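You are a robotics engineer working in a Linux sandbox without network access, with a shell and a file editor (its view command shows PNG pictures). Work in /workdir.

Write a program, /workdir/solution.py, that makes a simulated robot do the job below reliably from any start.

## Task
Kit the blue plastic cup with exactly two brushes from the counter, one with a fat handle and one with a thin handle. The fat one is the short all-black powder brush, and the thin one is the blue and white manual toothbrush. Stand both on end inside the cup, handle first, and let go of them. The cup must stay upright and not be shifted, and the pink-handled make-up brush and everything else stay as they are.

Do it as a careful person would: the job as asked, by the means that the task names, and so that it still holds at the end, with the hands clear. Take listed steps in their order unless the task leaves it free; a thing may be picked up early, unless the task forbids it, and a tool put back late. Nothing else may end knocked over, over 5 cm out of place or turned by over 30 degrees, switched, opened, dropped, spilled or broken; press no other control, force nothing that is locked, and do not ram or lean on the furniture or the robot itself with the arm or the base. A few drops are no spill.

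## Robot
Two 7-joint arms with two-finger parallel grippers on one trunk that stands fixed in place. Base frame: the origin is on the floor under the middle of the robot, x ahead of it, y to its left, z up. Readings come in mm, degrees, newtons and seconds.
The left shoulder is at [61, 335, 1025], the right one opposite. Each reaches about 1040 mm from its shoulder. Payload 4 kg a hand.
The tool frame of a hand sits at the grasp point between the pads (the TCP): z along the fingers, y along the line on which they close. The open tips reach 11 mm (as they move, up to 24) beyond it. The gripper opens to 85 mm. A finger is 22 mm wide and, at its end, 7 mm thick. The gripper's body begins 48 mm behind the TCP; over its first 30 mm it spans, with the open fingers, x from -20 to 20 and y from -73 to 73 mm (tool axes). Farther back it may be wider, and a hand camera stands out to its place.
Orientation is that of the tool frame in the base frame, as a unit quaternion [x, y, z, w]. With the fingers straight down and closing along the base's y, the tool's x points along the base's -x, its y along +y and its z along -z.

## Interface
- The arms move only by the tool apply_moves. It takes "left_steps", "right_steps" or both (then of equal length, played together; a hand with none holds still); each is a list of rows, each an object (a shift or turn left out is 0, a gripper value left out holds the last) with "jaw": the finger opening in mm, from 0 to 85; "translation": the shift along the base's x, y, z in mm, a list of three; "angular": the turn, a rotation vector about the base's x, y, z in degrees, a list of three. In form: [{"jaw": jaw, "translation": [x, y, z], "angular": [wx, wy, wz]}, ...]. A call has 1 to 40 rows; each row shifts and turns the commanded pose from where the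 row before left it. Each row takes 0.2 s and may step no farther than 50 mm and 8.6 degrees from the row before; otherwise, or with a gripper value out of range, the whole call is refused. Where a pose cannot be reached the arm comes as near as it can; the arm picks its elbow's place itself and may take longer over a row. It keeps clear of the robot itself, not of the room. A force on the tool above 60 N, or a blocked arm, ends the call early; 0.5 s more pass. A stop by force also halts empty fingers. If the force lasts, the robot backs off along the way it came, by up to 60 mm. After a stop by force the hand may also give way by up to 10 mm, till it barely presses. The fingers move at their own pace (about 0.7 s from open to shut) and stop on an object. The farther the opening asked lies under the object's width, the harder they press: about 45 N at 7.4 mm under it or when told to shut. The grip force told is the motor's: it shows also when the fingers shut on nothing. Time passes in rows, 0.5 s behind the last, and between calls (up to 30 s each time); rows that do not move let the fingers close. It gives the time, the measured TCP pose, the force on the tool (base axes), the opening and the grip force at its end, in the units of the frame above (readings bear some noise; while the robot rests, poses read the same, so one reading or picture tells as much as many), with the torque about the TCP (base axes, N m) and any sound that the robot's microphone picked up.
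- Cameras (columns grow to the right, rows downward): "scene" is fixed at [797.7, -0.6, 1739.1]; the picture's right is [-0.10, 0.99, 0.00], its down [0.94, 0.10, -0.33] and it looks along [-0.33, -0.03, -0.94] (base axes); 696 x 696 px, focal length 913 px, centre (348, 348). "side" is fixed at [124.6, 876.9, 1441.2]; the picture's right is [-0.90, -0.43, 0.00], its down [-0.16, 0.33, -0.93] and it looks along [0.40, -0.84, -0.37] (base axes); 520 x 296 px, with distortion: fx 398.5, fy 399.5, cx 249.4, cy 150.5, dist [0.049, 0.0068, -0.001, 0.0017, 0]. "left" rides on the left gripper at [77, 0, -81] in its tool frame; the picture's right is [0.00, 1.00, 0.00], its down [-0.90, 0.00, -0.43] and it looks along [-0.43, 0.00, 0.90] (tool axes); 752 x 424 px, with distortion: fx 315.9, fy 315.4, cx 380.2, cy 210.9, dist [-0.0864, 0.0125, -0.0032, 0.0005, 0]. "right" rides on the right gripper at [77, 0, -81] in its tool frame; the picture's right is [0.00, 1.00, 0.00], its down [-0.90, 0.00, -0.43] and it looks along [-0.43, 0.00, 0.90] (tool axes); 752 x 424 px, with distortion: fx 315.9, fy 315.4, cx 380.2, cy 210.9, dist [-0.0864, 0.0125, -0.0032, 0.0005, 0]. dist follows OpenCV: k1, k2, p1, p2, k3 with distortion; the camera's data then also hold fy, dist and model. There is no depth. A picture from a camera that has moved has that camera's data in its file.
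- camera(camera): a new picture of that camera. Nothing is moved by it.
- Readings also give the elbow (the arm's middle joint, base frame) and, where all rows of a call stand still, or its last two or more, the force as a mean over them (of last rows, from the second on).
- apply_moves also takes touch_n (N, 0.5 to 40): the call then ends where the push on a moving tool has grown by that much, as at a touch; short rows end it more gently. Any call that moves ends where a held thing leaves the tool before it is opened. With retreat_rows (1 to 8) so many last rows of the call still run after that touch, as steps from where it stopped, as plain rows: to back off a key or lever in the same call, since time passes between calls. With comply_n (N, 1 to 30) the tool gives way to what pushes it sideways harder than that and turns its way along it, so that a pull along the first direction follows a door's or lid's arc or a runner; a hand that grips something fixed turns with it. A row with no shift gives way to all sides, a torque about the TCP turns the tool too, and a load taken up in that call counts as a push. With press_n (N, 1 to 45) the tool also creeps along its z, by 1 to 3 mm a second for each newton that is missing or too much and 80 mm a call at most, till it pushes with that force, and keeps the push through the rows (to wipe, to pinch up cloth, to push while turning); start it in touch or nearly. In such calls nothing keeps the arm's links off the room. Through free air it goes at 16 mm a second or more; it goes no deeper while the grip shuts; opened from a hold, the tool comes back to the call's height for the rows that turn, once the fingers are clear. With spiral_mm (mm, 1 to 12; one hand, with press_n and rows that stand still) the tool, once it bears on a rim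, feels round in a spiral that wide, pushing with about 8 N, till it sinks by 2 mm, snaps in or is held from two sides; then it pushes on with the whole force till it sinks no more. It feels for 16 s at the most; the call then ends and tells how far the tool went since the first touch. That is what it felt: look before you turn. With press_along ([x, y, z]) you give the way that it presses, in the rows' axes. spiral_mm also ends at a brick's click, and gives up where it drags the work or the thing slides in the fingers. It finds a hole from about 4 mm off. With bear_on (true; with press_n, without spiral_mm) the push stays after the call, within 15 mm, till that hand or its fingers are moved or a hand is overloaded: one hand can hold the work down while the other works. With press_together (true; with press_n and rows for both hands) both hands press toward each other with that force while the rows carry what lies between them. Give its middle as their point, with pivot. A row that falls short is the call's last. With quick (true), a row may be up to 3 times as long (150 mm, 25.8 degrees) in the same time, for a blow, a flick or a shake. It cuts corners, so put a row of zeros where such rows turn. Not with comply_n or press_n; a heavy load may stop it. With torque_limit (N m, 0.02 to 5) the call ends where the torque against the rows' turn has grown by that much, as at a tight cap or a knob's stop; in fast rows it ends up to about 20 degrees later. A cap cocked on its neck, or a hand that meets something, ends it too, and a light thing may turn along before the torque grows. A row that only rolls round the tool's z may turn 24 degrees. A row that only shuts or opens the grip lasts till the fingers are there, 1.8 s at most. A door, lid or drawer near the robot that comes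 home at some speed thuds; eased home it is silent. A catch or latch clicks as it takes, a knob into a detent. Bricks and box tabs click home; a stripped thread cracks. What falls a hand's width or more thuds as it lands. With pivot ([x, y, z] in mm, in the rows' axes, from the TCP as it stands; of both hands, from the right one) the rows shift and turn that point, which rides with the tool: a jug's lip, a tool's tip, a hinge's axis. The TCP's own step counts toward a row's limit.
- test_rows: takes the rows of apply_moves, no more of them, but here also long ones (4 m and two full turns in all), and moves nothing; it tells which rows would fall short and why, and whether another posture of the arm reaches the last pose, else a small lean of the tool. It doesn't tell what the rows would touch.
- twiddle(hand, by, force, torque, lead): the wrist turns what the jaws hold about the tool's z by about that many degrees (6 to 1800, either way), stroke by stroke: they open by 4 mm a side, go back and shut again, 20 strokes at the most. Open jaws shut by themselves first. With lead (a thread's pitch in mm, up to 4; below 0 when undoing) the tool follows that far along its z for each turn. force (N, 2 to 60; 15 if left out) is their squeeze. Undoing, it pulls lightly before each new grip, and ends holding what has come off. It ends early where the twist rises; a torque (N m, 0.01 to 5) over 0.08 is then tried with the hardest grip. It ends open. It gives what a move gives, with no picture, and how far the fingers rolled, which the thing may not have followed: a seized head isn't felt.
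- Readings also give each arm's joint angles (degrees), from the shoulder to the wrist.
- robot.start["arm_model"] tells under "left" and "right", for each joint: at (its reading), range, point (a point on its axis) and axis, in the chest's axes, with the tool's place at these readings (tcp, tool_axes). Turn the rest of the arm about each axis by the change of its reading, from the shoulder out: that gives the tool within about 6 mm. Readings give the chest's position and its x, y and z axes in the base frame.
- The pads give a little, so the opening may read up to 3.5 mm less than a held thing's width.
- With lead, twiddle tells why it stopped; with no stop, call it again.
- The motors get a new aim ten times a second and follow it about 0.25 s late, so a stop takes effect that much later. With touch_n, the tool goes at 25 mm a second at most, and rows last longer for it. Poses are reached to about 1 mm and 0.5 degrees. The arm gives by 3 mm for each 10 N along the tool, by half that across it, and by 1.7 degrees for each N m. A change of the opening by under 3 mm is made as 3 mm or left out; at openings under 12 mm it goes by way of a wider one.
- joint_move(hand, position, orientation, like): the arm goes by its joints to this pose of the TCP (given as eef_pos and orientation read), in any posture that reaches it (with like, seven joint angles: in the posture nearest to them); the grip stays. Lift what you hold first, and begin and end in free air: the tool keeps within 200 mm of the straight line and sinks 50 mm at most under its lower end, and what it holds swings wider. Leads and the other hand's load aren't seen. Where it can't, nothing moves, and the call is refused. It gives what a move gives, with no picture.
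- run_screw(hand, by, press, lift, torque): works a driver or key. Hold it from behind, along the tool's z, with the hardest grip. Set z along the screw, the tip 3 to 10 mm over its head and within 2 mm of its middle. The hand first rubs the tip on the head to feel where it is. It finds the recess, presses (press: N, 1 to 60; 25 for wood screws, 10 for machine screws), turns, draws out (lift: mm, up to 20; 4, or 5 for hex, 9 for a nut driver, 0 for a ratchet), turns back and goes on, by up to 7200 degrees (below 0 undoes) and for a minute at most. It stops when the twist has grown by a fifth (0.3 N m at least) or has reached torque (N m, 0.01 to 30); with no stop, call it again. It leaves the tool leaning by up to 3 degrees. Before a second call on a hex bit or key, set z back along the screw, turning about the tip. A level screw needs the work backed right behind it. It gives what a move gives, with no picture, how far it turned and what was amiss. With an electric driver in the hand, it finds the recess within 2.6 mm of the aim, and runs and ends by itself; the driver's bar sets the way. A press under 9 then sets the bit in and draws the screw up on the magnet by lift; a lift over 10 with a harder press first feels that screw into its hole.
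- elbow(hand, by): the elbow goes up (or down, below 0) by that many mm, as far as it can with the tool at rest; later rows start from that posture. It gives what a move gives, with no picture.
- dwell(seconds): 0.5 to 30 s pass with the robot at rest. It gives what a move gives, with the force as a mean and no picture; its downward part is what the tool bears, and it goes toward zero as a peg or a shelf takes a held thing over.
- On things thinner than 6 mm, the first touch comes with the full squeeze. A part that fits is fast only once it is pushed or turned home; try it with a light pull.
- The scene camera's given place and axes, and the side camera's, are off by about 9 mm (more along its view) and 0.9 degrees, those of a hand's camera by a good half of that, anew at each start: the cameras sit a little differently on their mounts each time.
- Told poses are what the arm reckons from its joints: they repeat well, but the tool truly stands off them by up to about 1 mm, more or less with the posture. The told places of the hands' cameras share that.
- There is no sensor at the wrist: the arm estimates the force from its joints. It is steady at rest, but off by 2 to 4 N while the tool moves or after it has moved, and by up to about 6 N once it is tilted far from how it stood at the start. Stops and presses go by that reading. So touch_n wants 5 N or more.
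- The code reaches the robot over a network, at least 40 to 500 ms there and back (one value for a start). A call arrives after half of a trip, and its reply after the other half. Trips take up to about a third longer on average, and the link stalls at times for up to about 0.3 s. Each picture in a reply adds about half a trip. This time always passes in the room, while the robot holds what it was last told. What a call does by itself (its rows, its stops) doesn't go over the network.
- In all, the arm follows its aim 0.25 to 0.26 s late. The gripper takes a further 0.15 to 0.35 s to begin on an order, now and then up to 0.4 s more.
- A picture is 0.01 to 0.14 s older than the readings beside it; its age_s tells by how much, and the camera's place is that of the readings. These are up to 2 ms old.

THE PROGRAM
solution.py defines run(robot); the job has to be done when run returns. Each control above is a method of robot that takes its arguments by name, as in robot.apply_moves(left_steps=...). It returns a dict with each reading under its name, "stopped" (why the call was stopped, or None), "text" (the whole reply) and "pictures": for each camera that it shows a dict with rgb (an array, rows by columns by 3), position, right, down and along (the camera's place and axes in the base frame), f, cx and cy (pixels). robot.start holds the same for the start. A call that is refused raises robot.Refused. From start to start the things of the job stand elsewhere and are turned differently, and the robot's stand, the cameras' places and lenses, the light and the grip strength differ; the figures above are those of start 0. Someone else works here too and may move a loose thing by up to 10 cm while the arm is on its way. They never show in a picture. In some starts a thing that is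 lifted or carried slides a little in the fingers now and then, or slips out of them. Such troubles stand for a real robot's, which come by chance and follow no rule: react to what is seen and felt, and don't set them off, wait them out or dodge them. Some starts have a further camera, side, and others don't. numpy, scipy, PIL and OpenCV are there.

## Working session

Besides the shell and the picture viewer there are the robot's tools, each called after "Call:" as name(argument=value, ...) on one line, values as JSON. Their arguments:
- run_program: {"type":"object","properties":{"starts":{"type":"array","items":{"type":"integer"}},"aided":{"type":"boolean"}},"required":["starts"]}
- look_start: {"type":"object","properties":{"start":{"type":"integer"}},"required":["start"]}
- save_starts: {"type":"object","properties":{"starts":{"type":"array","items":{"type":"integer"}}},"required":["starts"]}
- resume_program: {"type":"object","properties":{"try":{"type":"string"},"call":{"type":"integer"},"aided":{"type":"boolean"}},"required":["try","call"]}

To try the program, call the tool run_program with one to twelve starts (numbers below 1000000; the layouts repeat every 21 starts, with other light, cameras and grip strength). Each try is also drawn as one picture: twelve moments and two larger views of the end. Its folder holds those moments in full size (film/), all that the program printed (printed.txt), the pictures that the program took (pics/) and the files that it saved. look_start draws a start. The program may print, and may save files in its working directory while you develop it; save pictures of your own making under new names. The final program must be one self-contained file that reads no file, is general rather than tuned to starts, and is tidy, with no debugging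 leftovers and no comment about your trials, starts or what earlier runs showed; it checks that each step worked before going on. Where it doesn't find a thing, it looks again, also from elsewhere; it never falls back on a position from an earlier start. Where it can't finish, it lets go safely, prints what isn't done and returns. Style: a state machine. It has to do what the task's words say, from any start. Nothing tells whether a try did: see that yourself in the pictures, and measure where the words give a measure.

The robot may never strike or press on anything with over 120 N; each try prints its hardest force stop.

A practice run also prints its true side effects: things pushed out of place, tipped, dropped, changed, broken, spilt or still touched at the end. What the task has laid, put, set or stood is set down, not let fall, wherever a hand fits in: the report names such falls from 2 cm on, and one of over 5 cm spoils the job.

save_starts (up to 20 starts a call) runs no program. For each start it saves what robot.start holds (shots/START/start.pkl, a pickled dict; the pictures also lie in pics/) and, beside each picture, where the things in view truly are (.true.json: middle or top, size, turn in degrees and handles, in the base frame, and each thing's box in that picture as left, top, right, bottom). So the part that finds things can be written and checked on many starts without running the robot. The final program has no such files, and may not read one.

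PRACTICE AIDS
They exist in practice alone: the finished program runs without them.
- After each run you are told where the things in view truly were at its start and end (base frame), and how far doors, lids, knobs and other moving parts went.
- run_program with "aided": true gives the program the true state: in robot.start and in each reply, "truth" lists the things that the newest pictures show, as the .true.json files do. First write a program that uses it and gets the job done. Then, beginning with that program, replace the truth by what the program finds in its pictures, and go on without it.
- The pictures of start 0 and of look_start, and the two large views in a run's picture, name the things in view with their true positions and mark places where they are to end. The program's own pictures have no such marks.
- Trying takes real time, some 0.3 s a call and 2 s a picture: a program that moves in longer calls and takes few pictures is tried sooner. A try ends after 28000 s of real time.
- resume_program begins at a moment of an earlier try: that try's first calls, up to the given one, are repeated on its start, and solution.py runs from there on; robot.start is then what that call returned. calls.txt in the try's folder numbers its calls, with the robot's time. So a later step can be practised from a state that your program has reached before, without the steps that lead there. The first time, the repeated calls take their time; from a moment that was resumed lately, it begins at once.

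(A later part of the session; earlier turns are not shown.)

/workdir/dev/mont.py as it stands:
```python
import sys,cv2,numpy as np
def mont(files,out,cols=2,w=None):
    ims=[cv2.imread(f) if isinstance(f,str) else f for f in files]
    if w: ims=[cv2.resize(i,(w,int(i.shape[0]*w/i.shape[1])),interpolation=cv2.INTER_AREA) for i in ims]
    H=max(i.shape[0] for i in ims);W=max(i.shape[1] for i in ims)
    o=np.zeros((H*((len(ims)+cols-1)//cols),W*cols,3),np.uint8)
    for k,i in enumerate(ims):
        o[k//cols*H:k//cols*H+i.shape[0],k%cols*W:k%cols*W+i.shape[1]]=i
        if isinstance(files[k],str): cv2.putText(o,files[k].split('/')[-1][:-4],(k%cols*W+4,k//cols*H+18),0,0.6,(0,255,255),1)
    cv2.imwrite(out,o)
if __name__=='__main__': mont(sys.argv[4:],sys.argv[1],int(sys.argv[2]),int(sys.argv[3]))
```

Call:
run_program(starts=[1,2,3,5,7,11,14,16,18,19,8,20], aided=true)

```text
start 1: the program ran to its end; ended at 9 s after 7 calls; force stops 0; side effects: none; picture: runs/008_start1/film.png
truly, at the start (base frame, mm): toothbrush middle [697.0, 143.0, 866.0], turned -11.0 degrees; beaker top [790.0, 205.0, 864.0], turned 92.0 degrees; powder brush middle [664.0, -70.0, 872.0], turned -91.0 degrees; makeup brush middle [675.0, 22.0, 876.0], turned 0.0 degrees
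truly, at the end (base frame, mm): toothbrush middle [697.0, 143.0, 866.0], turned -11.0 degrees; beaker top [790.0, 205.0, 864.0], turned 92.0 degrees; powder brush middle [664.0, -70.0, 872.0], turned -91.0 degrees; plastic cup middle [790.0, 205.0, 910.0], turned 92.0 degrees; makeup brush middle [675.0, 22.0, 876.0], turned 0.0 degrees; nail brush middle [900.0, 70.0, 877.0], turned -75.0 degrees; hairbrush middle [916.0, -200.0, 880.0], turned -82.0 degrees; yellow sponge middle [900.0, -430.0, 873.0]; comb middle [1010.0, -220.0, 862.0], turned -95.0 degrees; hair dryer cord middle [1026.0, 268.0, 873.0]; lid middle [1000.0, -420.0, 908.0], turned -90.0 degrees
truly, parts that move: top vanity drawer slides from 0 (shut) to 575 (open) mm: 0 at the start, 0 to 0 on the way, 0 at the end

start 2: the program ran to its end; ended at 7 s after 7 calls; force stops 0; side effects: none; picture: runs/008_start2/film.png
truly, at the start (base frame, mm): toothbrush middle [747.0, 93.0, 866.0], turned -11.0 degrees; beaker top [758.0, 250.0, 864.0], turned 151.0 degrees; powder brush middle [714.0, -120.0, 872.0], turned -91.0 degrees; makeup brush middle [725.0, -28.0, 876.0], turned 0.0 degrees; plastic cup middle [758.0, 250.0, 910.0], turned 151.0 degrees
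truly, at the end (base frame, mm): toothbrush middle [747.0, 93.0, 866.0], turned -11.0 degrees; beaker top [758.0, 250.0, 864.0], turned 151.0 degrees; powder brush middle [714.0, -120.0, 872.0], turned -91.0 degrees; plastic cup middle [758.0, 250.0, 910.0], turned 151.0 degrees; makeup brush middle [725.0, -28.0, 876.0], turned 0.0 degrees; nail brush middle [950.0, 20.0, 877.0], turned -75.0 degrees; hairbrush middle [966.0, -250.0, 880.0], turned -82.0 degrees; top vanity drawer middle [922.0, 80.0, 744.0], slid to 0.0 (shut 0.0, open 575.0)
truly, parts that move: top vanity drawer slides from 0 (shut) to 575 (open) mm: 0 at the start, 0 to 0 on the way, 0 at the end

start 3: the program ran to its end; ended at 7 s after 7 calls; force stops 0; side effects: none; picture: runs/008_start3/film.png
truly, at the start (base frame, mm): toothbrush middle [747.0, 93.0, 866.0], turned -11.0 degrees; beaker top [681.0, 44.0, 864.0], turned -178.0 degrees; powder brush middle [714.0, -120.0, 872.0], turned -91.0 degrees; plastic cup middle [681.0, 44.0, 910.0], turned -178.0 degrees; makeup brush middle [725.0, -28.0, 876.0], turned 0.0 degrees
truly, at the end (base frame, mm): toothbrush middle [747.0, 93.0, 866.0], turned -11.0 degrees; beaker top [681.0, 44.0, 864.0], turned -178.0 degrees; powder brush middle [714.0, -120.0, 872.0], turned -91.0 degrees; plastic cup middle [681.0, 44.0, 910.0], turned -178.0 degrees; makeup brush middle [725.0, -28.0, 876.0], turned 0.0 degrees; nail brush middle [950.0, 20.0, 877.0], turned -75.0 degrees; hairbrush middle [966.0, -250.0, 880.0], turned -82.0 degrees; top vanity drawer middle [922.0, 80.0, 744.0], slid to 0.0 (shut 0.0, open 575.0)
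truly, parts that move: top vanity drawer slides from 0 (shut) to 575 (open) mm: 0 at the start, 0 to 0 on the way, 0 at the end

start 5: the program ran to its end; ended at 8 s after 7 calls; force stops 0; side effects: none; picture: runs/008_start5/film.png
truly, at the start (base frame, mm): toothbrush middle [747.0, 93.0, 866.0], turned -11.0 degrees; beaker top [800.0, -208.0, 864.0], turned 23.0 degrees; powder brush middle [714.0, -120.0, 872.0], turned -91.0 degrees
truly, at the end (base frame, mm): toothbrush middle [747.0, 93.0, 866.0], turned -11.0 degrees; beaker top [800.0, -208.0, 864.0], turned 23.0 degrees; powder brush middle [714.0, -120.0, 872.0], turned -91.0 degrees; plastic cup middle [800.0, -208.0, 910.0], turned 23.0 degrees; makeup brush middle [725.0, -28.0, 876.0], turned 0.0 degrees; nail brush middle [950.0, 20.0, 877.0], turned -75.0 degrees; hairbrush middle [966.0, -250.0, 880.0], turned -82.0 degrees; top vanity drawer middle [922.0, 80.0, 744.0], slid to 0.0 (shut 0.0, open 575.0)
truly, parts that move: top vanity drawer slides from 0 (shut) to 575 (open) mm: 0 at the start, 0 to 0 on the way, 0 at the end

start 7: the program ran to its end; ended at 7 s after 7 calls; force stops 0; side effects: none; picture: runs/008_start7/film.png
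truly, at the start (base frame, mm): toothbrush middle [697.0, 143.0, 866.0], turned -11.0 degrees; beaker top [779.0, 145.0, 864.0], turned 146.0 degrees; powder brush middle [664.0, -70.0, 872.0], turned -91.0 degrees
truly, at the end (base frame, mm): toothbrush middle [697.0, 143.0, 866.0], turned -11.0 degrees; beaker top [779.0, 145.0, 864.0], turned 146.0 degrees; powder brush middle [664.0, -70.0, 872.0], turned -91.0 degrees; plastic cup middle [779.0, 145.0, 910.0], turned 146.0 degrees; makeup brush middle [675.0, 22.0, 876.0], turned 0.0 degrees; nail brush middle [900.0, 70.0, 877.0], turned -75.0 degrees; hairbrush middle [916.0, -200.0, 880.0], turned -82.0 degrees; top vanity drawer middle [872.0, 130.0, 744.0], slid to 0.0 (shut 0.0, open 575.0); comb middle [1010.0, -220.0, 862.0], turned -95.0 degrees; yellow sponge middle [900.0, -430.0, 873.0]; hair dryer cord middle [1026.0, 268.0, 873.0]; lid middle [1000.0, -420.0, 908.0], turned -90.0 degrees
truly, parts that move: top vanity drawer slides from 0 (shut) to 575 (open) mm: 0 at the start, 0 to 0 on the way, 0 at the end

start 11: the program ran to its end; ended at 8 s after 7 calls; force stops 0; side effects: none; picture: runs/008_start11/film.png
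truly, at the start (base frame, mm): toothbrush middle [697.0, 43.0, 866.0], turned -11.0 degrees; beaker top [771.0, 63.0, 864.0], turned 48.0 degrees; powder brush middle [664.0, -170.0, 872.0], turned -91.0 degrees; makeup brush middle [675.0, -78.0, 876.0], turned 0.0 degrees; plastic cup middle [771.0, 63.0, 910.0], turned 48.0 degrees
truly, at the end (base frame, mm): toothbrush middle [697.0, 43.0, 866.0], turned -11.0 degrees; beaker top [771.0, 63.0, 864.0], turned 48.0 degrees; powder brush middle [664.0, -170.0, 872.0], turned -91.0 degrees; plastic cup middle [771.0, 63.0, 910.0], turned 48.0 degrees; makeup brush middle [675.0, -78.0, 876.0], turned 0.0 degrees; nail brush middle [900.0, -30.0, 877.0], turned -75.0 degrees; hairbrush middle [916.0, -300.0, 880.0], turned -82.0 degrees; hair dryer cord middle [1026.0, 168.0, 873.0]; comb middle [1010.0, -320.0, 862.0], turned -95.0 degrees
truly, parts that move: top vanity drawer slides from 0 (shut) to 575 (open) mm: 0 at the start, 0 to 0 on the way, 0 at the end

start 14: the program ran to its end; ended at 7 s after 7 calls; force stops 0; side effects: none; picture: runs/008_start14/film.png
truly, at the start (base frame, mm): toothbrush middle [697.0, 93.0, 866.0], turned -11.0 degrees; beaker top [768.0, 60.0, 864.0], turned -113.0 degrees; powder brush middle [664.0, -120.0, 872.0], turned -91.0 degrees; makeup brush middle [675.0, -28.0, 876.0], turned 0.0 degrees
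truly, at the end (base frame, mm): toothbrush middle [697.0, 93.0, 866.0], turned -11.0 degrees; beaker top [768.0, 60.0, 864.0], turned -113.0 degrees; powder brush middle [664.0, -120.0, 872.0], turned -91.0 degrees; plastic cup middle [768.0, 60.0, 910.0], turned -113.0 degrees; makeup brush middle [675.0, -28.0, 876.0], turned 0.0 degrees; hairbrush middle [916.0, -250.0, 880.0], turned -82.0 degrees; nail brush middle [900.0, 20.0, 877.0], turned -75.0 degrees; top vanity drawer middle [872.0, 80.0, 744.0], slid to 0.0 (shut 0.0, open 575.0); hair dryer cord middle [1026.0, 218.0, 873.0]; comb middle [1010.0, -270.0, 862.0], turned -95.0 degrees; yellow sponge middle [900.0, -480.0, 873.0]
truly, parts that move: top vanity drawer slides from 0 (shut) to 575 (open) mm: 0 at the start, 0 to 0 on the way, 0 at the end

start 16: the program ran to its end; ended at 7 s after 7 calls; force stops 0; side effects: none; picture: runs/008_start16/film.png
truly, at the start (base frame, mm): toothbrush middle [747.0, 93.0, 866.0], turned -11.0 degrees; beaker top [861.0, -135.0, 864.0], turned -93.0 degrees; powder brush middle [714.0, -120.0, 872.0], turned -91.0 degrees; makeup brush middle [725.0, -28.0, 876.0], turned 0.0 degrees
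truly, at the end (base frame, mm): toothbrush middle [747.0, 93.0, 866.0], turned -11.0 degrees; beaker top [861.0, -135.0, 864.0], turned -93.0 degrees; powder brush middle [714.0, -120.0, 872.0], turned -91.0 degrees; plastic cup middle [861.0, -135.0, 910.0], turned -93.0 degrees; makeup brush middle [725.0, -28.0, 876.0], turned 0.0 degrees; nail brush middle [950.0, 20.0, 877.0], turned -75.0 degrees; hairbrush middle [966.0, -250.0, 880.0], turned -82.0 degrees
truly, parts that move: top vanity drawer slides from 0 (shut) to 575 (open) mm: 0 at the start, 0 to 0 on the way, 0 at the end

start 18: the program ran to its end; ended at 7 s after 7 calls; force stops 0; side effects: none; picture: runs/008_start18/film.png
truly, at the start (base frame, mm): toothbrush middle [747.0, 93.0, 866.0], turned -11.0 degrees; beaker top [808.0, 151.0, 864.0], turned -96.0 degrees; powder brush middle [714.0, -120.0, 872.0], turned -91.0 degrees; plastic cup middle [808.0, 151.0, 910.0], turned -96.0 degrees
truly, at the end (base frame, mm): toothbrush middle [747.0, 93.0, 866.0], turned -11.0 degrees; beaker top [808.0, 151.0, 864.0], turned -96.0 degrees; powder brush middle [714.0, -120.0, 872.0], turned -91.0 degrees; plastic cup middle [808.0, 151.0, 910.0], turned -96.0 degrees; makeup brush middle [725.0, -28.0, 876.0], turned 0.0 degrees; nail brush middle [950.0, 20.0, 877.0], turned -75.0 degrees; hairbrush middle [966.0, -250.0, 880.0], turned -82.0 degrees; top vanity drawer middle [922.0, 80.0, 744.0], slid to 0.0 (shut 0.0, open 575.0)
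truly, parts that move: top vanity drawer slides from 0 (shut) to 575 (open) mm: 0 at the start, 0 to 0 on the way, 0 at the end

start 19: the program ran to its end; ended at 10 s after 7 calls; force stops 0; side effects: none; picture: runs/008_start19/film.png
truly, at the start (base frame, mm): toothbrush middle [747.0, 93.0, 866.0], turned -11.0 degrees; beaker top [852.0, -211.0, 864.0], turned 2.0 degrees; powder brush middle [714.0, -120.0, 872.0], turned -91.0 degrees; makeup brush middle [725.0, -28.0, 876.0], turned 0.0 degrees
truly, at the end (base frame, mm): toothbrush middle [747.0, 93.0, 866.0], turned -11.0 degrees; beaker top [852.0, -211.0, 864.0], turned 2.0 degrees; powder brush middle [714.0, -120.0, 872.0], turned -91.0 degrees; plastic cup middle [852.0, -211.0, 910.0], turned 2.0 degrees; makeup brush middle [725.0, -28.0, 876.0], turned 0.0 degrees; nail brush middle [950.0, 20.0, 877.0], turned -75.0 degrees; hairbrush middle [966.0, -250.0, 880.0], turned -82.0 degrees; top vanity drawer middle [922.0, 80.0, 744.0], slid to 0.0 (shut 0.0, open 575.0)
truly, parts that move: top vanity drawer slides from 0 (shut) to 575 (open) mm: 0 at the start, 0 to 0 on the way, 0 at the end

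start 8: the program ran to its end; ended at 7 s after 7 calls; force stops 0; side effects: none; picture: runs/008_start8/film.png
truly, at the start (base frame, mm): toothbrush middle [697.0, 93.0, 866.0], turned -11.0 degrees; beaker top [610.0, 62.0, 864.0], turned -118.0 degrees; powder brush middle [664.0, -120.0, 872.0], turned -91.0 degrees; plastic cup middle [610.0, 62.0, 910.0], turned -118.0 degrees
truly, at the end (base frame, mm): toothbrush middle [697.0, 93.0, 866.0], turned -11.0 degrees; beaker top [610.0, 62.0, 864.0], turned -118.0 degrees; powder brush middle [664.0, -120.0, 872.0], turned -91.0 degrees; plastic cup middle [610.0, 62.0, 910.0], turned -118.0 degrees; makeup brush middle [675.0, -28.0, 876.0], turned 0.0 degrees; nail brush middle [900.0, 20.0, 877.0], turned -75.0 degrees; hairbrush middle [916.0, -250.0, 880.0], turned -82.0 degrees; hair dryer cord middle [1026.0, 218.0, 873.0]; comb middle [1010.0, -270.0, 862.0], turned -95.0 degrees; yellow sponge middle [900.0, -480.0, 873.0]
truly, parts that move: top vanity drawer slides from 0 (shut) to 575 (open) mm: 0 at the start, 0 to 0 on the way, 0 at the end

start 20: the program ran to its end; ended at 9 s after 7 calls; force stops 0; side effects: none; picture: runs/008_start20/film.png
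truly, at the start (base frame, mm): toothbrush middle [747.0, 93.0, 866.0], turned -11.0 degrees; beaker top [852.0, 87.0, 864.0], turned 5.0 degrees; powder brush middle [714.0, -120.0, 872.0], turned -91.0 degrees
truly, at the end (base frame, mm): toothbrush middle [747.0, 93.0, 866.0], turned -11.0 degrees; beaker top [852.0, 87.0, 864.0], turned 5.0 degrees; powder brush middle [714.0, -120.0, 872.0], turned -91.0 degrees; plastic cup middle [852.0, 87.0, 910.0], turned 5.0 degrees; makeup brush middle [725.0, -28.0, 876.0], turned 0.0 degrees; nail brush middle [950.0, 20.0, 877.0], turned -75.0 degrees; hairbrush middle [966.0, -250.0, 880.0], turned -82.0 degrees; top vanity drawer middle [922.0, 80.0, 744.0], slid to 0.0 (shut 0.0, open 575.0)
truly, parts that move: top vanity drawer slides from 0 (shut) to 575 (open) mm: 0 at the start, 0 to 0 on the way, 0 at the end
```

```bash
cd /workdir; ls runs/008_start1/pics/*.png | tr '\n' ' '; python3 - <<'E'
import glob,sys
sys.path.insert(0,'dev')
from mont import mont
fs=[]
for s in [3,11,14,18]:
    a=sorted(glob.glob(f'runs/008_start{s}/pics/*_left.png')); b=sorted(glob.glob(f'runs/008_start{s}/pics/*_right.png'))
    fs+=[a[1],b[2]] if s in (3,14) else [a[2],b[1]]
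mont(fs,'view/m.png',2)
E
```

```text
runs/008_start1/pics/000_left.png runs/008_start1/pics/000_right.png runs/008_start1/pics/000_scene.png runs/008_start1/pics/000_side.png runs/008_start1/pics/003_left.png runs/008_start1/pics/004_right.png runs/008_start1/pics/006_left.png runs/008_start1/pics/007_right.png runs/008_start1/pics/008_scene.png 
```

View /workdir/view/m.png

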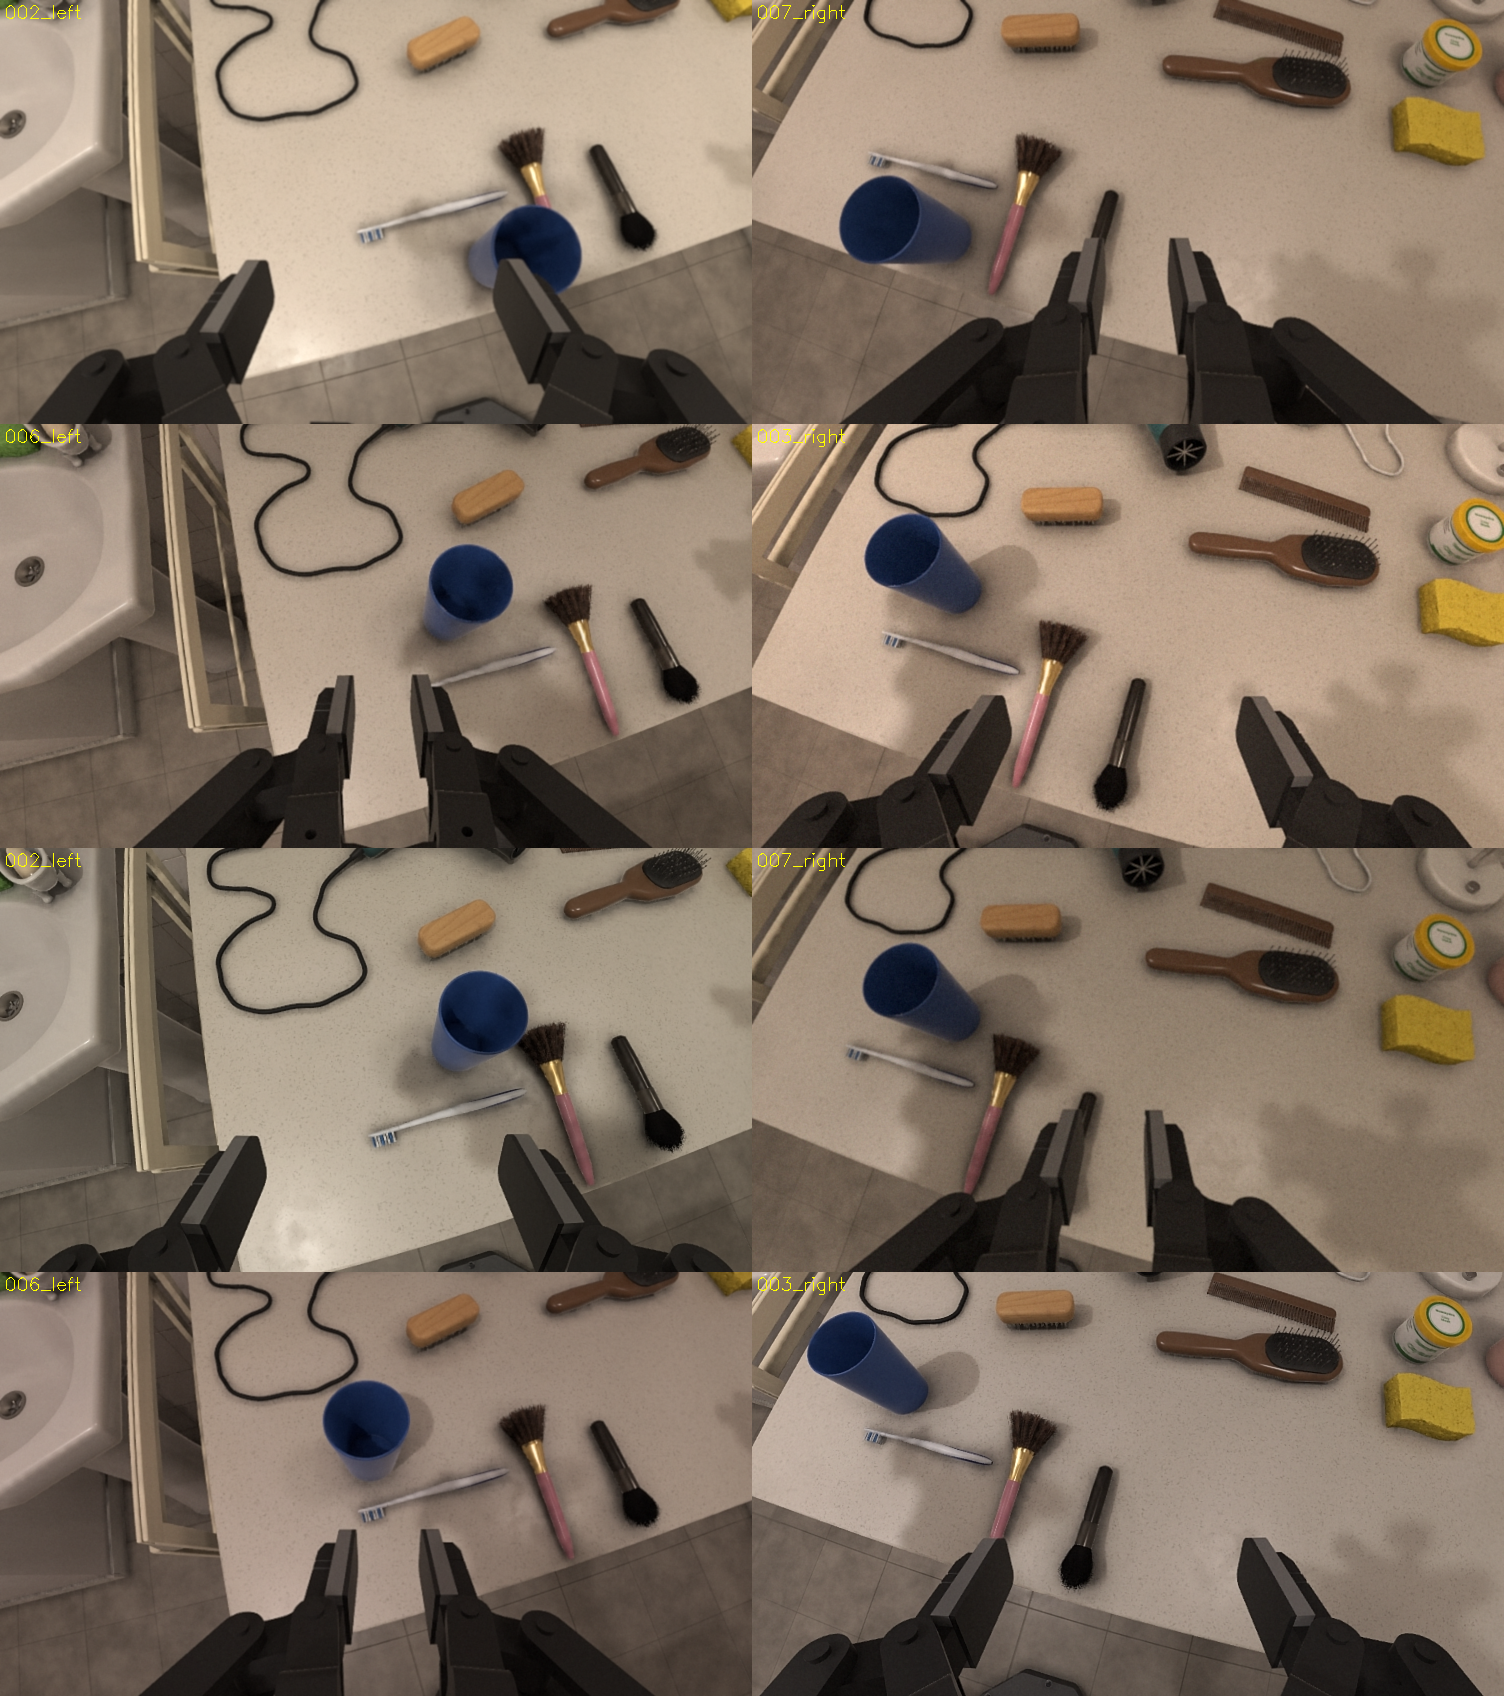

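```bash
cd /workdir; mkdir -p src; python3 - <<'E'
import pickle,glob,numpy as np
from scipy.spatial.transform import Rotation as Rot
for h in ['left','right']:
    P=[];A=[]
    for f in glob.glob('runs/00[3-8]*/log.pkl'):
        L=pickle.load(open(f,'rb')); last=None
        for tag,r in L:
            if h+'_eef_pos' in r: last=r
            p=r.get('pictures',{}).get(h)
            if p is None: continue
            R=Rot.from_quat(last[h+'_orientation']).as_matrix()
            P.append(R.T@(p['position']-np.array(last[h+'_eef_pos'])))
            C=R.T@np.column_stack([p['right'],p['down'],p['along']])
            N=np.column_stack([[0,1,0],[-.9026,0,-.4305],[-.4305,0,.9026]])
            A.append(Rot.from_matrix(C@N.T).as_rotvec(degrees=True))
    print(h,len(P),np.median(P,0).round(2),np.std(P,0).round(2),np.median(A,0).round(3),np.std(A,0).round(3))
E
cat > src/a_geometry.py <<'E'
"""Stand the powder brush and the toothbrush, handle first, in the blue cup.

Lengths are in mm and angles in degrees, in the robot's base frame. A pose is a
4 x 4 matrix. A brush's frame has its origin at the end of the handle (the foot)
and its z towards the bristles; the cup's frame sits under the middle of its base.
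"""
from collections import namedtuple
from functools import lru_cache
from itertools import product

import cv2
import numpy as np
from scipy.spatial.transform import Rotation

UP = np.array([0.0, 0.0, 1.0])


# ---------------------------------------------------------------- geometry

def unit(vector):
    return vector / (np.linalg.norm(vector) + 1e-12)


def heading(azimuth):
    return np.array([np.cos(np.radians(azimuth)), np.sin(np.radians(azimuth)), 0.0])


def azimuth_of(vector):
    return float(np.degrees(np.arctan2(vector[1], vector[0])))


def turn(rotation_vector):
    return cv2.Rodrigues(np.radians(np.asarray(rotation_vector, float)))[0]


def turn_between(a, b):
    """The least rotation vector that takes direction a to direction b."""
    axis = np.cross(a, b)
    return unit(axis) * np.degrees(np.arctan2(np.linalg.norm(axis), a @ b))


def pose(position=(0, 0, 0), rotation=np.eye(3)):
    result = np.eye(4)
    result[:3, :3], result[:3, 3] = rotation, position
    return result


def moved(frame, points):
    return np.asarray(points) @ frame[:3, :3].T + frame[:3, 3]


def shifted(frame, shift):
    return pose(frame[:3, 3] + shift, frame[:3, :3])


def axis_pose(foot, direction):
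    """The pose of a round thing whose axis runs from foot along direction."""
    return pose(foot, turn(turn_between(UP, unit(direction))))


def pointing(azimuth, dip):
    """Tool axes for fingers that point dip degrees under level, with the camera on top."""
    return turn([0, 0, azimuth]) @ turn([0, 90 + dip, 0]) @ turn([0, 0, 180])


E
cat > src/b_models.py <<'E'
# ---------------------------------------------------------------- shapes

def lathe(profile, sides=24):
    """Corner points of a convex round part with (height, radius) pairs as its profile."""
    angles = np.linspace(0, 2 * np.pi, sides, endpoint=False)
    return np.array([[r * np.cos(a), r * np.sin(a), z] for z, r in profile for a in angles])


def block(x, y, z):
    return np.array(list(product(x, y, z)), float)


def link(start, end, radius, half_width):
    """Corner points of a gripper link between two pins, given as (y, z)."""
    angles = np.linspace(0, 2 * np.pi, 16, endpoint=False)
    return np.array([[x, y + radius * np.cos(a), z + radius * np.sin(a)]
                     for x in (-half_width, half_width) for y, z in (start, end) for a in angles])


def tip_reach(gap):
    """How far the finger tips stand beyond the TCP at this opening."""
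    return np.sqrt(57.5 ** 2 - (gap / 2 - 5.7) ** 2) - 33.0


def finger_parts(gap):
    """Convex parts of both fingers, in the tool frame. The pads come first."""
    face, tip = gap / 2, tip_reach(gap)
    inner_pin, outer_pin = (face + 7.5, tip - 44.5), (face + 25.5, tip - 51.0)
    crank = np.radians(33.3) - np.arcsin((face - 5.7) / 57.5)
    knuckle = (30.6 + 31.7 * np.cos(crank), -83.5 + 31.7 * np.sin(crank))
    pad_rim = ((11, 37.5), (11, 3.5), (10, 1), (7.5, 0))
    finger = [
        np.array([[side * x, y, tip - back] for x, back in pad_rim
                  for side in (-1, 1) for y in (face, face + 7)]),
        block((-7.5, 7.5), (face + 7, face + 13), (tip - 44, tip - 7)),
        link(inner_pin, outer_pin, 6, 7.5),
        link(inner_pin, (13.2, -77.5), 6, 19.5),
        link(outer_pin, knuckle, 6, 13.5),
        link(knuckle, (30.6, -83.5), 7, 7),
    ]
    return [part * (1, side, 1) for part in finger for side in (1, -1)]


HAND_PARTS = [
    block((-20, 20), (-42, 42), (-95, -63)),          # palm
    lathe([(-92, 38), (-130, 46), (-340, 46)], 12),   # housing and wrist
    block((60, 102), (-18, 18), (-110, -70)),         # camera
    block((35, 75), (-7, 7), (-130, -90)),            # its bracket
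    block((35, 90), (-45, 45), (-168, -135)),         # sensor housing over the camera
    block((-68, -35), (-18, 18), (-112, -78)),        # box opposite the camera
]
CAMERA_IN_TOOL = pose((76.7, 0.4, -81.2), turn([0, -25.5, 0]) @ turn([0, 0, 90]))

CUP_HEIGHT, CUP_FLOOR, CUP_WALL = 100.0, 4.0, 3.0
CUP_BASE_RADIUS, CUP_RIM_RADIUS = 27.5, 36.5
CUP_PARTS = [lathe([(0, CUP_BASE_RADIUS - 2), (3, CUP_BASE_RADIUS), (CUP_HEIGHT, CUP_RIM_RADIUS)], 60)]


E
cat > src/c_vision.py <<'E'
# ---------------------------------------------------------------- vision

class View:
    """One picture, with its camera's pose and the maps that things are found in."""

    def __init__(self, picture, correction=np.eye(4)):
        axes = np.column_stack([picture['right'], picture['down'], picture['along']])
        self.frame = pose(picture['position'], Rotation.from_matrix(axes).as_matrix()) @ correction
        self.to_camera = np.linalg.inv(self.frame)
        self.focal = np.array([picture['f'], picture.get('fy', picture['f'])])
        self.centre = np.array([picture['cx'], picture['cy']]) - 0.5
        self.lens = np.array(picture.get('dist', np.zeros(5)), float)
        rgb = cv2.GaussianBlur(np.asarray(picture['rgb'], np.float32), (0, 0), 0.7)
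        pixels = rgb[::4, ::4].reshape(-1, 3)
        bright = pixels[pixels.sum(1) >= np.percentile(pixels.sum(1), 70)]
        self.rgb = rgb / np.maximum(np.median(bright, 0), 1)
        self.maps = {
            'dark': 1 - self.rgb.mean(2),
            'black': 1 - np.sqrt(self.rgb.max(2)),
            'blue': 2.5 * (self.rgb[..., 2] - self.rgb[..., 0]),
        }
        self.clear = np.ones(rgb.shape[:2], np.float32)

    def project(self, points):
        """Where points fall, in pixels from the middle of a picture free of distortion."""
        local = moved(self.to_camera, points)
        return self.focal * local[..., :2] / np.maximum(local[..., 2:], 5.0)

    def distort(self, spots):
        x, y = np.moveaxis(spots / self.focal, -1, 0)
        k1, k2, p1, p2, k3 = self.lens
        r2 = x * x + y * y
        gain = 1 + r2 * (k1 + r2 * (k2 + r2 * k3))
        bent = [x * gain + 2 * p1 * x * y + p2 * (r2 + 2 * x * x),
                y * gain + 2 * p2 * x * y + p1 * (r2 + 2 * y * y)]
        return np.clip(np.stack(bent, -1) * self.focal + self.centre, -5000, 5000)

    def sample(self, image, spots):
        """The image's values at a 2-D array of projected spots; 0 outside the picture."""
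        return cv2.remap(image, self.distort(spots).astype(np.float32), None, cv2.INTER_LINEAR)

    def ray(self, pixel):
        matrix = np.array([[self.focal[0], 0, self.centre[0]], [0, self.focal[1], self.centre[1]], [0, 0, 1]])
        spot = cv2.undistortPoints(np.array([[pixel]], float), matrix, self.lens).ravel()
        return unit(self.frame[:3, :3] @ np.append(spot, 1))

    def hide(self, parts, frame, margin=4):
        """Mark what these convex parts cover as not to be trusted."""
        for part in parts:
            points = moved(frame, part)
            if moved(self.to_camera, points)[:, 2].max() < 30:
                continue
            hull = cv2.convexHull(self.project(points).astype(np.float32))[:, 0]
            rim = np.linspace(hull, np.roll(hull, -1, 0), 6, endpoint=False, axis=1).reshape(-1, 2)
            polygon = [self.distort(rim).round().astype(np.int32)]
            cv2.fillPoly(self.clear, polygon, 0)
            cv2.polylines(self.clear, polygon, True, 0, 2 * margin)


def outline(view, parts, frame, spacing=4.0):
    """Points on the silhouette of a set of convex parts, and its outward normals in the picture."""
    rims = []
    for part in parts:
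        spots = view.project(moved(frame, part))
        corners = cv2.convexHull(spots.astype(np.float32), returnPoints=False)[:, 0]
        sides = np.roll(spots[corners], -1, 0) - spots[corners]
        lengths = np.linalg.norm(sides, axis=1) + 1e-9
        normals = sides[:, ::-1] * (1, -1) / lengths[:, None]
        ends = np.cumsum(lengths)
        along = np.arange(spacing / 2, ends[-1], max(spacing, ends[-1] / 300))
        side = np.searchsorted(ends, along)
        back = ((ends[side] - along) / lengths[side])[:, None]
        points = part[corners[side]] * back + part[np.roll(corners, -1)[side]] * (1 - back)
        rims.append((points, normals[side], normals, np.sum(normals * spots[corners], 1)))
    points, normals = np.vstack([rim[0] for rim in rims]), np.vstack([rim[1] for rim in rims])
    outside = view.project(moved(frame, points)) + 2 * normals
    free = np.all([(outside @ rim[2].T > rim[3]).any(1) for rim in rims], 0)
    return points[free], normals[free]


def find_edges(view, parts, frame, channel, reach):
    """Search across the visible outline for steps in a map.

    Gives the outline's points and normals, how far out each step lies, and which were found.
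    """
    points, normals = outline(view, parts, frame)
    spots = view.project(moved(frame, points))
    if len(points):
        seen = view.sample(view.clear, spots[:, None] + np.array([[-2], [2]]) * normals[:, None]).min(1) > 0.99
        points, normals, spots = points[seen], normals[seen], spots[seen]
    if not len(points):
        return points, normals, np.zeros(0), np.zeros(0, bool)
    offsets = np.arange(-reach - 2, reach + 2.1, 0.5)
    lines = spots[:, None] + offsets[:, None] * normals[:, None]
    tangents = normals[:, None, ::-1] * (1, -1)
    values = np.mean([view.sample(view.maps[channel], lines + t * tangents) for t in (-1.5, 0, 1.5)], 0)
    clear = view.sample(view.clear, lines) > 0.99
    steps = (values[:, :-6] - values[:, 6:]) * clear[:, :-6] * clear[:, 6:]
    offsets = offsets[3:-3]
    rows = np.arange(len(points))
    best = 1 + np.argmax((steps * np.exp(-0.5 * (offsets / (reach + 1)) ** 2))[:, 1:-1], 1)
    before, peak, after = (steps[rows, best + k] for k in (-1, 0, 1))
    fine = np.clip(0.5 * (before - after) / np.minimum(before - 2 * peak + after, -1e-6), -1, 1)
    return points, normals, offsets[best] + 0.5 * fine, peak > 0.15


Fit = namedtuple('Fit', 'values frame share count')


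def fit_outline(sightings, channel, place, start, sigma, reaches=(10, 6, 3, 2), prior=None):
    """Fit the pose place(values) so that the parts' outlines lie on edges in the pictures.

    sightings are (view, parts) pairs. The values are held to prior (else to start) within
    sigma. The result tells how many of the visible outline points, and what share, fit well.
    """
    values, sigma = np.array(start, float), np.array(sigma, float)
    prior = values.copy() if prior is None else prior
    for reach in reaches:
        frame = place(values)
        nearby = [place(values + 0.01 * step) for step in np.eye(len(values))]
        slopes, misses, visible = [], [], 0
        for view, parts in sightings:
            points, normals, offsets, found = find_edges(view, parts, frame, channel, reach)
            points, normals, visible = points[found], normals[found], visible + len(found)
            spots = view.project(moved(frame, points))
            slopes.append(np.column_stack(
                [np.sum((view.project(moved(f, points)) - spots) * normals, 1) / 0.01 for f in nearby]))
            misses.append(offsets[found])
        slopes, misses = np.vstack(slopes), np.concatenate(misses)
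        change = np.zeros(len(values))
        for scale in (reach, reach / 2, reach / 4, reach / 4):
            weights = 0.3 / (1 + ((misses - slopes @ change) / scale) ** 2) ** 2
            change = np.linalg.solve(slopes.T @ (slopes * weights[:, None]) + np.diag(sigma ** -2),
                                     slopes.T @ (weights * misses) + (prior - values) / sigma ** 2)
        values += change
    count = int(np.sum(np.abs(misses - slopes @ change) < 1.5))
    return Fit(values, place(values), count / max(visible, 1), count)


def best_fit(sightings, channel, place, starts, sigma, reaches=(10, 6, 3, 2), prior=None):
    fits = [fit_outline(sightings, channel, place, start, sigma, reaches, prior) for start in starts]
    return max(fits, key=lambda fit: fit.share * fit.count)


E
cat > dev/base.py <<'E'
import sys,glob,pickle,time
for f in sorted(glob.glob('/workdir/src/*.py')): exec(compile(open(f).read(),f,'exec'))
sys.path.insert(0,'/workdir/dev')
from mont import mont
np.set_printoptions(precision=2,suppress=True,linewidth=170)
def shots(run):
    out=[];last=None
    for tag,r in pickle.load(open(run+'/log.pkl','rb')):
        if 'left_eef_pos' in r: last=r
        for c,p in r.get('pictures',{}).items(): out.append((c,p,last,{t['name']:t for t in r.get('truth',[])}))
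    return out
def draw(im,view,parts,frame,col,k=1,org=(0,0)):
    pts,n=outline(view,parts,frame,spacing=3)
    for u in view.distort(view.project(moved(frame,pts))):
        q=(u-org+0.5)*k-0.5
        cv2.circle(im,(int(round(q[0]*16)),int(round(q[1]*16))),int(16*max(0.6,0.3*k)),col,-1,cv2.LINE_AA,4)
def zoom(p,x0,y0,x1,y1,k,g=0.6):
    im=(255*(p['rgb'][y0:y1,x0:x1,::-1]/255.)**g).astype(np.uint8)
    return cv2.resize(im,None,fx=k,fy=k,interpolation=cv2.INTER_CUBIC)
E
cat > dev/t1.py <<'E'
exec(open('/workdir/dev/base.py').read())
def calib(pairs,sel):
    s=[]
    for p,gap in pairs:
        v=View(p); v.frame=v.to_camera=np.eye(4)
        parts=finger_parts(gap); s.append((v,[parts[i] for i in sel]))
    T=np.linalg.inv(CAMERA_IN_TOOL)
    place=lambda x: pose(x[:3],turn(x[3:]))@T
    return best_fit(s,'dark',place,[(a,b,0,0,0,0) for a in(-5,5) for b in(-5,5)],[4,4,5,.4,.4,.4],(20,12,8,5,3,2,2),prior=np.zeros(6)),s
ims=[]
for run in sorted(glob.glob('runs/008*'))[:12]:
    S=shots(run)[4:]
    for h in('left','right'):
        pairs=[(p,r[h+'_finger_gap']) for c,p,r,t in S if c==h]
        t0=time.time();f,s=calib(pairs,range(10))
        print(run[9:],h,f.values,round(f.share,2),f.count,round(time.time()-t0,1))
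        if run.endswith('start11') and h=='right':
            for (v,parts),(p,g),x0 in zip(s,pairs,(20,110)):
                im=zoom(p,x0,230,x0+300,424,4); draw(im,v,parts,f.frame,(0,255,0),4,(x0,230)); ims.append(im)
mont(ims,'view/m.png',1)
E
python3 dev/t1.py
```

```text
left 92 [ 76.77  -0.1  -81.15] [0.32 0.18 0.28] [-0.017  0.06  -0.028] [0.086 0.08  0.102]
right 104 [ 76.72   0.55 -81.2 ] [0.22 0.23 0.22] [-0.017  0.011 -0.02 ] [0.086 0.098 0.078]
start1 left [ 0.15 -3.43 -5.57  0.77  0.02 -0.01] 0.56 354 0.3
start1 right [-4.46  1.93  5.87  0.39 -0.27 -0.5 ] 0.62 413 0.3
start11 left [ 2.44  3.06  9.94  0.6  -0.51 -0.55] 0.6 395 0.3
start11 right [-2.97  1.72 -1.88  0.47  0.07  0.06] 0.6 363 0.3
start14 left [ 0.94  6.   -6.65  0.48  0.04  0.06] 0.67 334 0.3
start14 right [-6.94  5.63 -1.52  0.48  0.02  0.42] 0.56 312 0.3
start16 left [ 1.81  3.32  4.25  0.39 -0.05  0.1 ] 0.57 364 0.3
start16 right [-5.21  2.49 -0.76  0.18 -0.11 -0.05] 0.59 354 0.3
start18 left [ 3.47  3.44 -1.26  0.35  0.08 -0.12] 0.59 353 0.3
start18 right [-1.91  0.12 -0.89  0.63 -0.16 -0.09] 0.54 348 0.3
start19 left [-1.    1.45  9.77  0.62  0.07  0.18] 0.62 430 0.3
start19 right [-2.05 -1.34  2.68  0.71 -0.06  0.31] 0.57 401 0.3
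start2 left [ 7.14  1.48 -9.18  0.49  0.09 -0.22] 0.6 315 0.3
start2 right [-2.25 -0.52 11.34  0.78 -0.1  -0.38] 0.61 451 0.3
start20 left [ 3.22 -4.37 -3.43  0.38  0.3  -0.36] 0.54 356 0.3
start20 right [ 2.48 -4.23  1.45  0.    0.43  0.61] 0.23 160 0.3
start3 left [ 1.12 -1.6   2.59  0.63  0.02 -0.32] 0.51 361 0.3
start3 right [ 2.05 -2.7  -5.39  0.95  0.06  0.12] 0.52 331 0.3
start5 left [-2.7  -0.96  0.48  0.5   0.17  0.19] 0.56 377 0.3
start5 right [-0.9   2.41 -2.51  0.38  0.01 -0.02] 0.59 353 0.3
start7 left [-1.02  2.3   3.78  0.56  0.1   0.22] 0.54 353 0.3
start7 right [ 1.6  -0.62  4.69  0.79 -0.28 -0.32] 0.56 394 0.3
start8 left [-0.43 -0.6   5.48  0.77 -0.06  0.05] 0.5 357 0.3
start8 right [ 3.47 -0.27  1.3   0.68  0.26  0.06] 0.56 373 0.3
```

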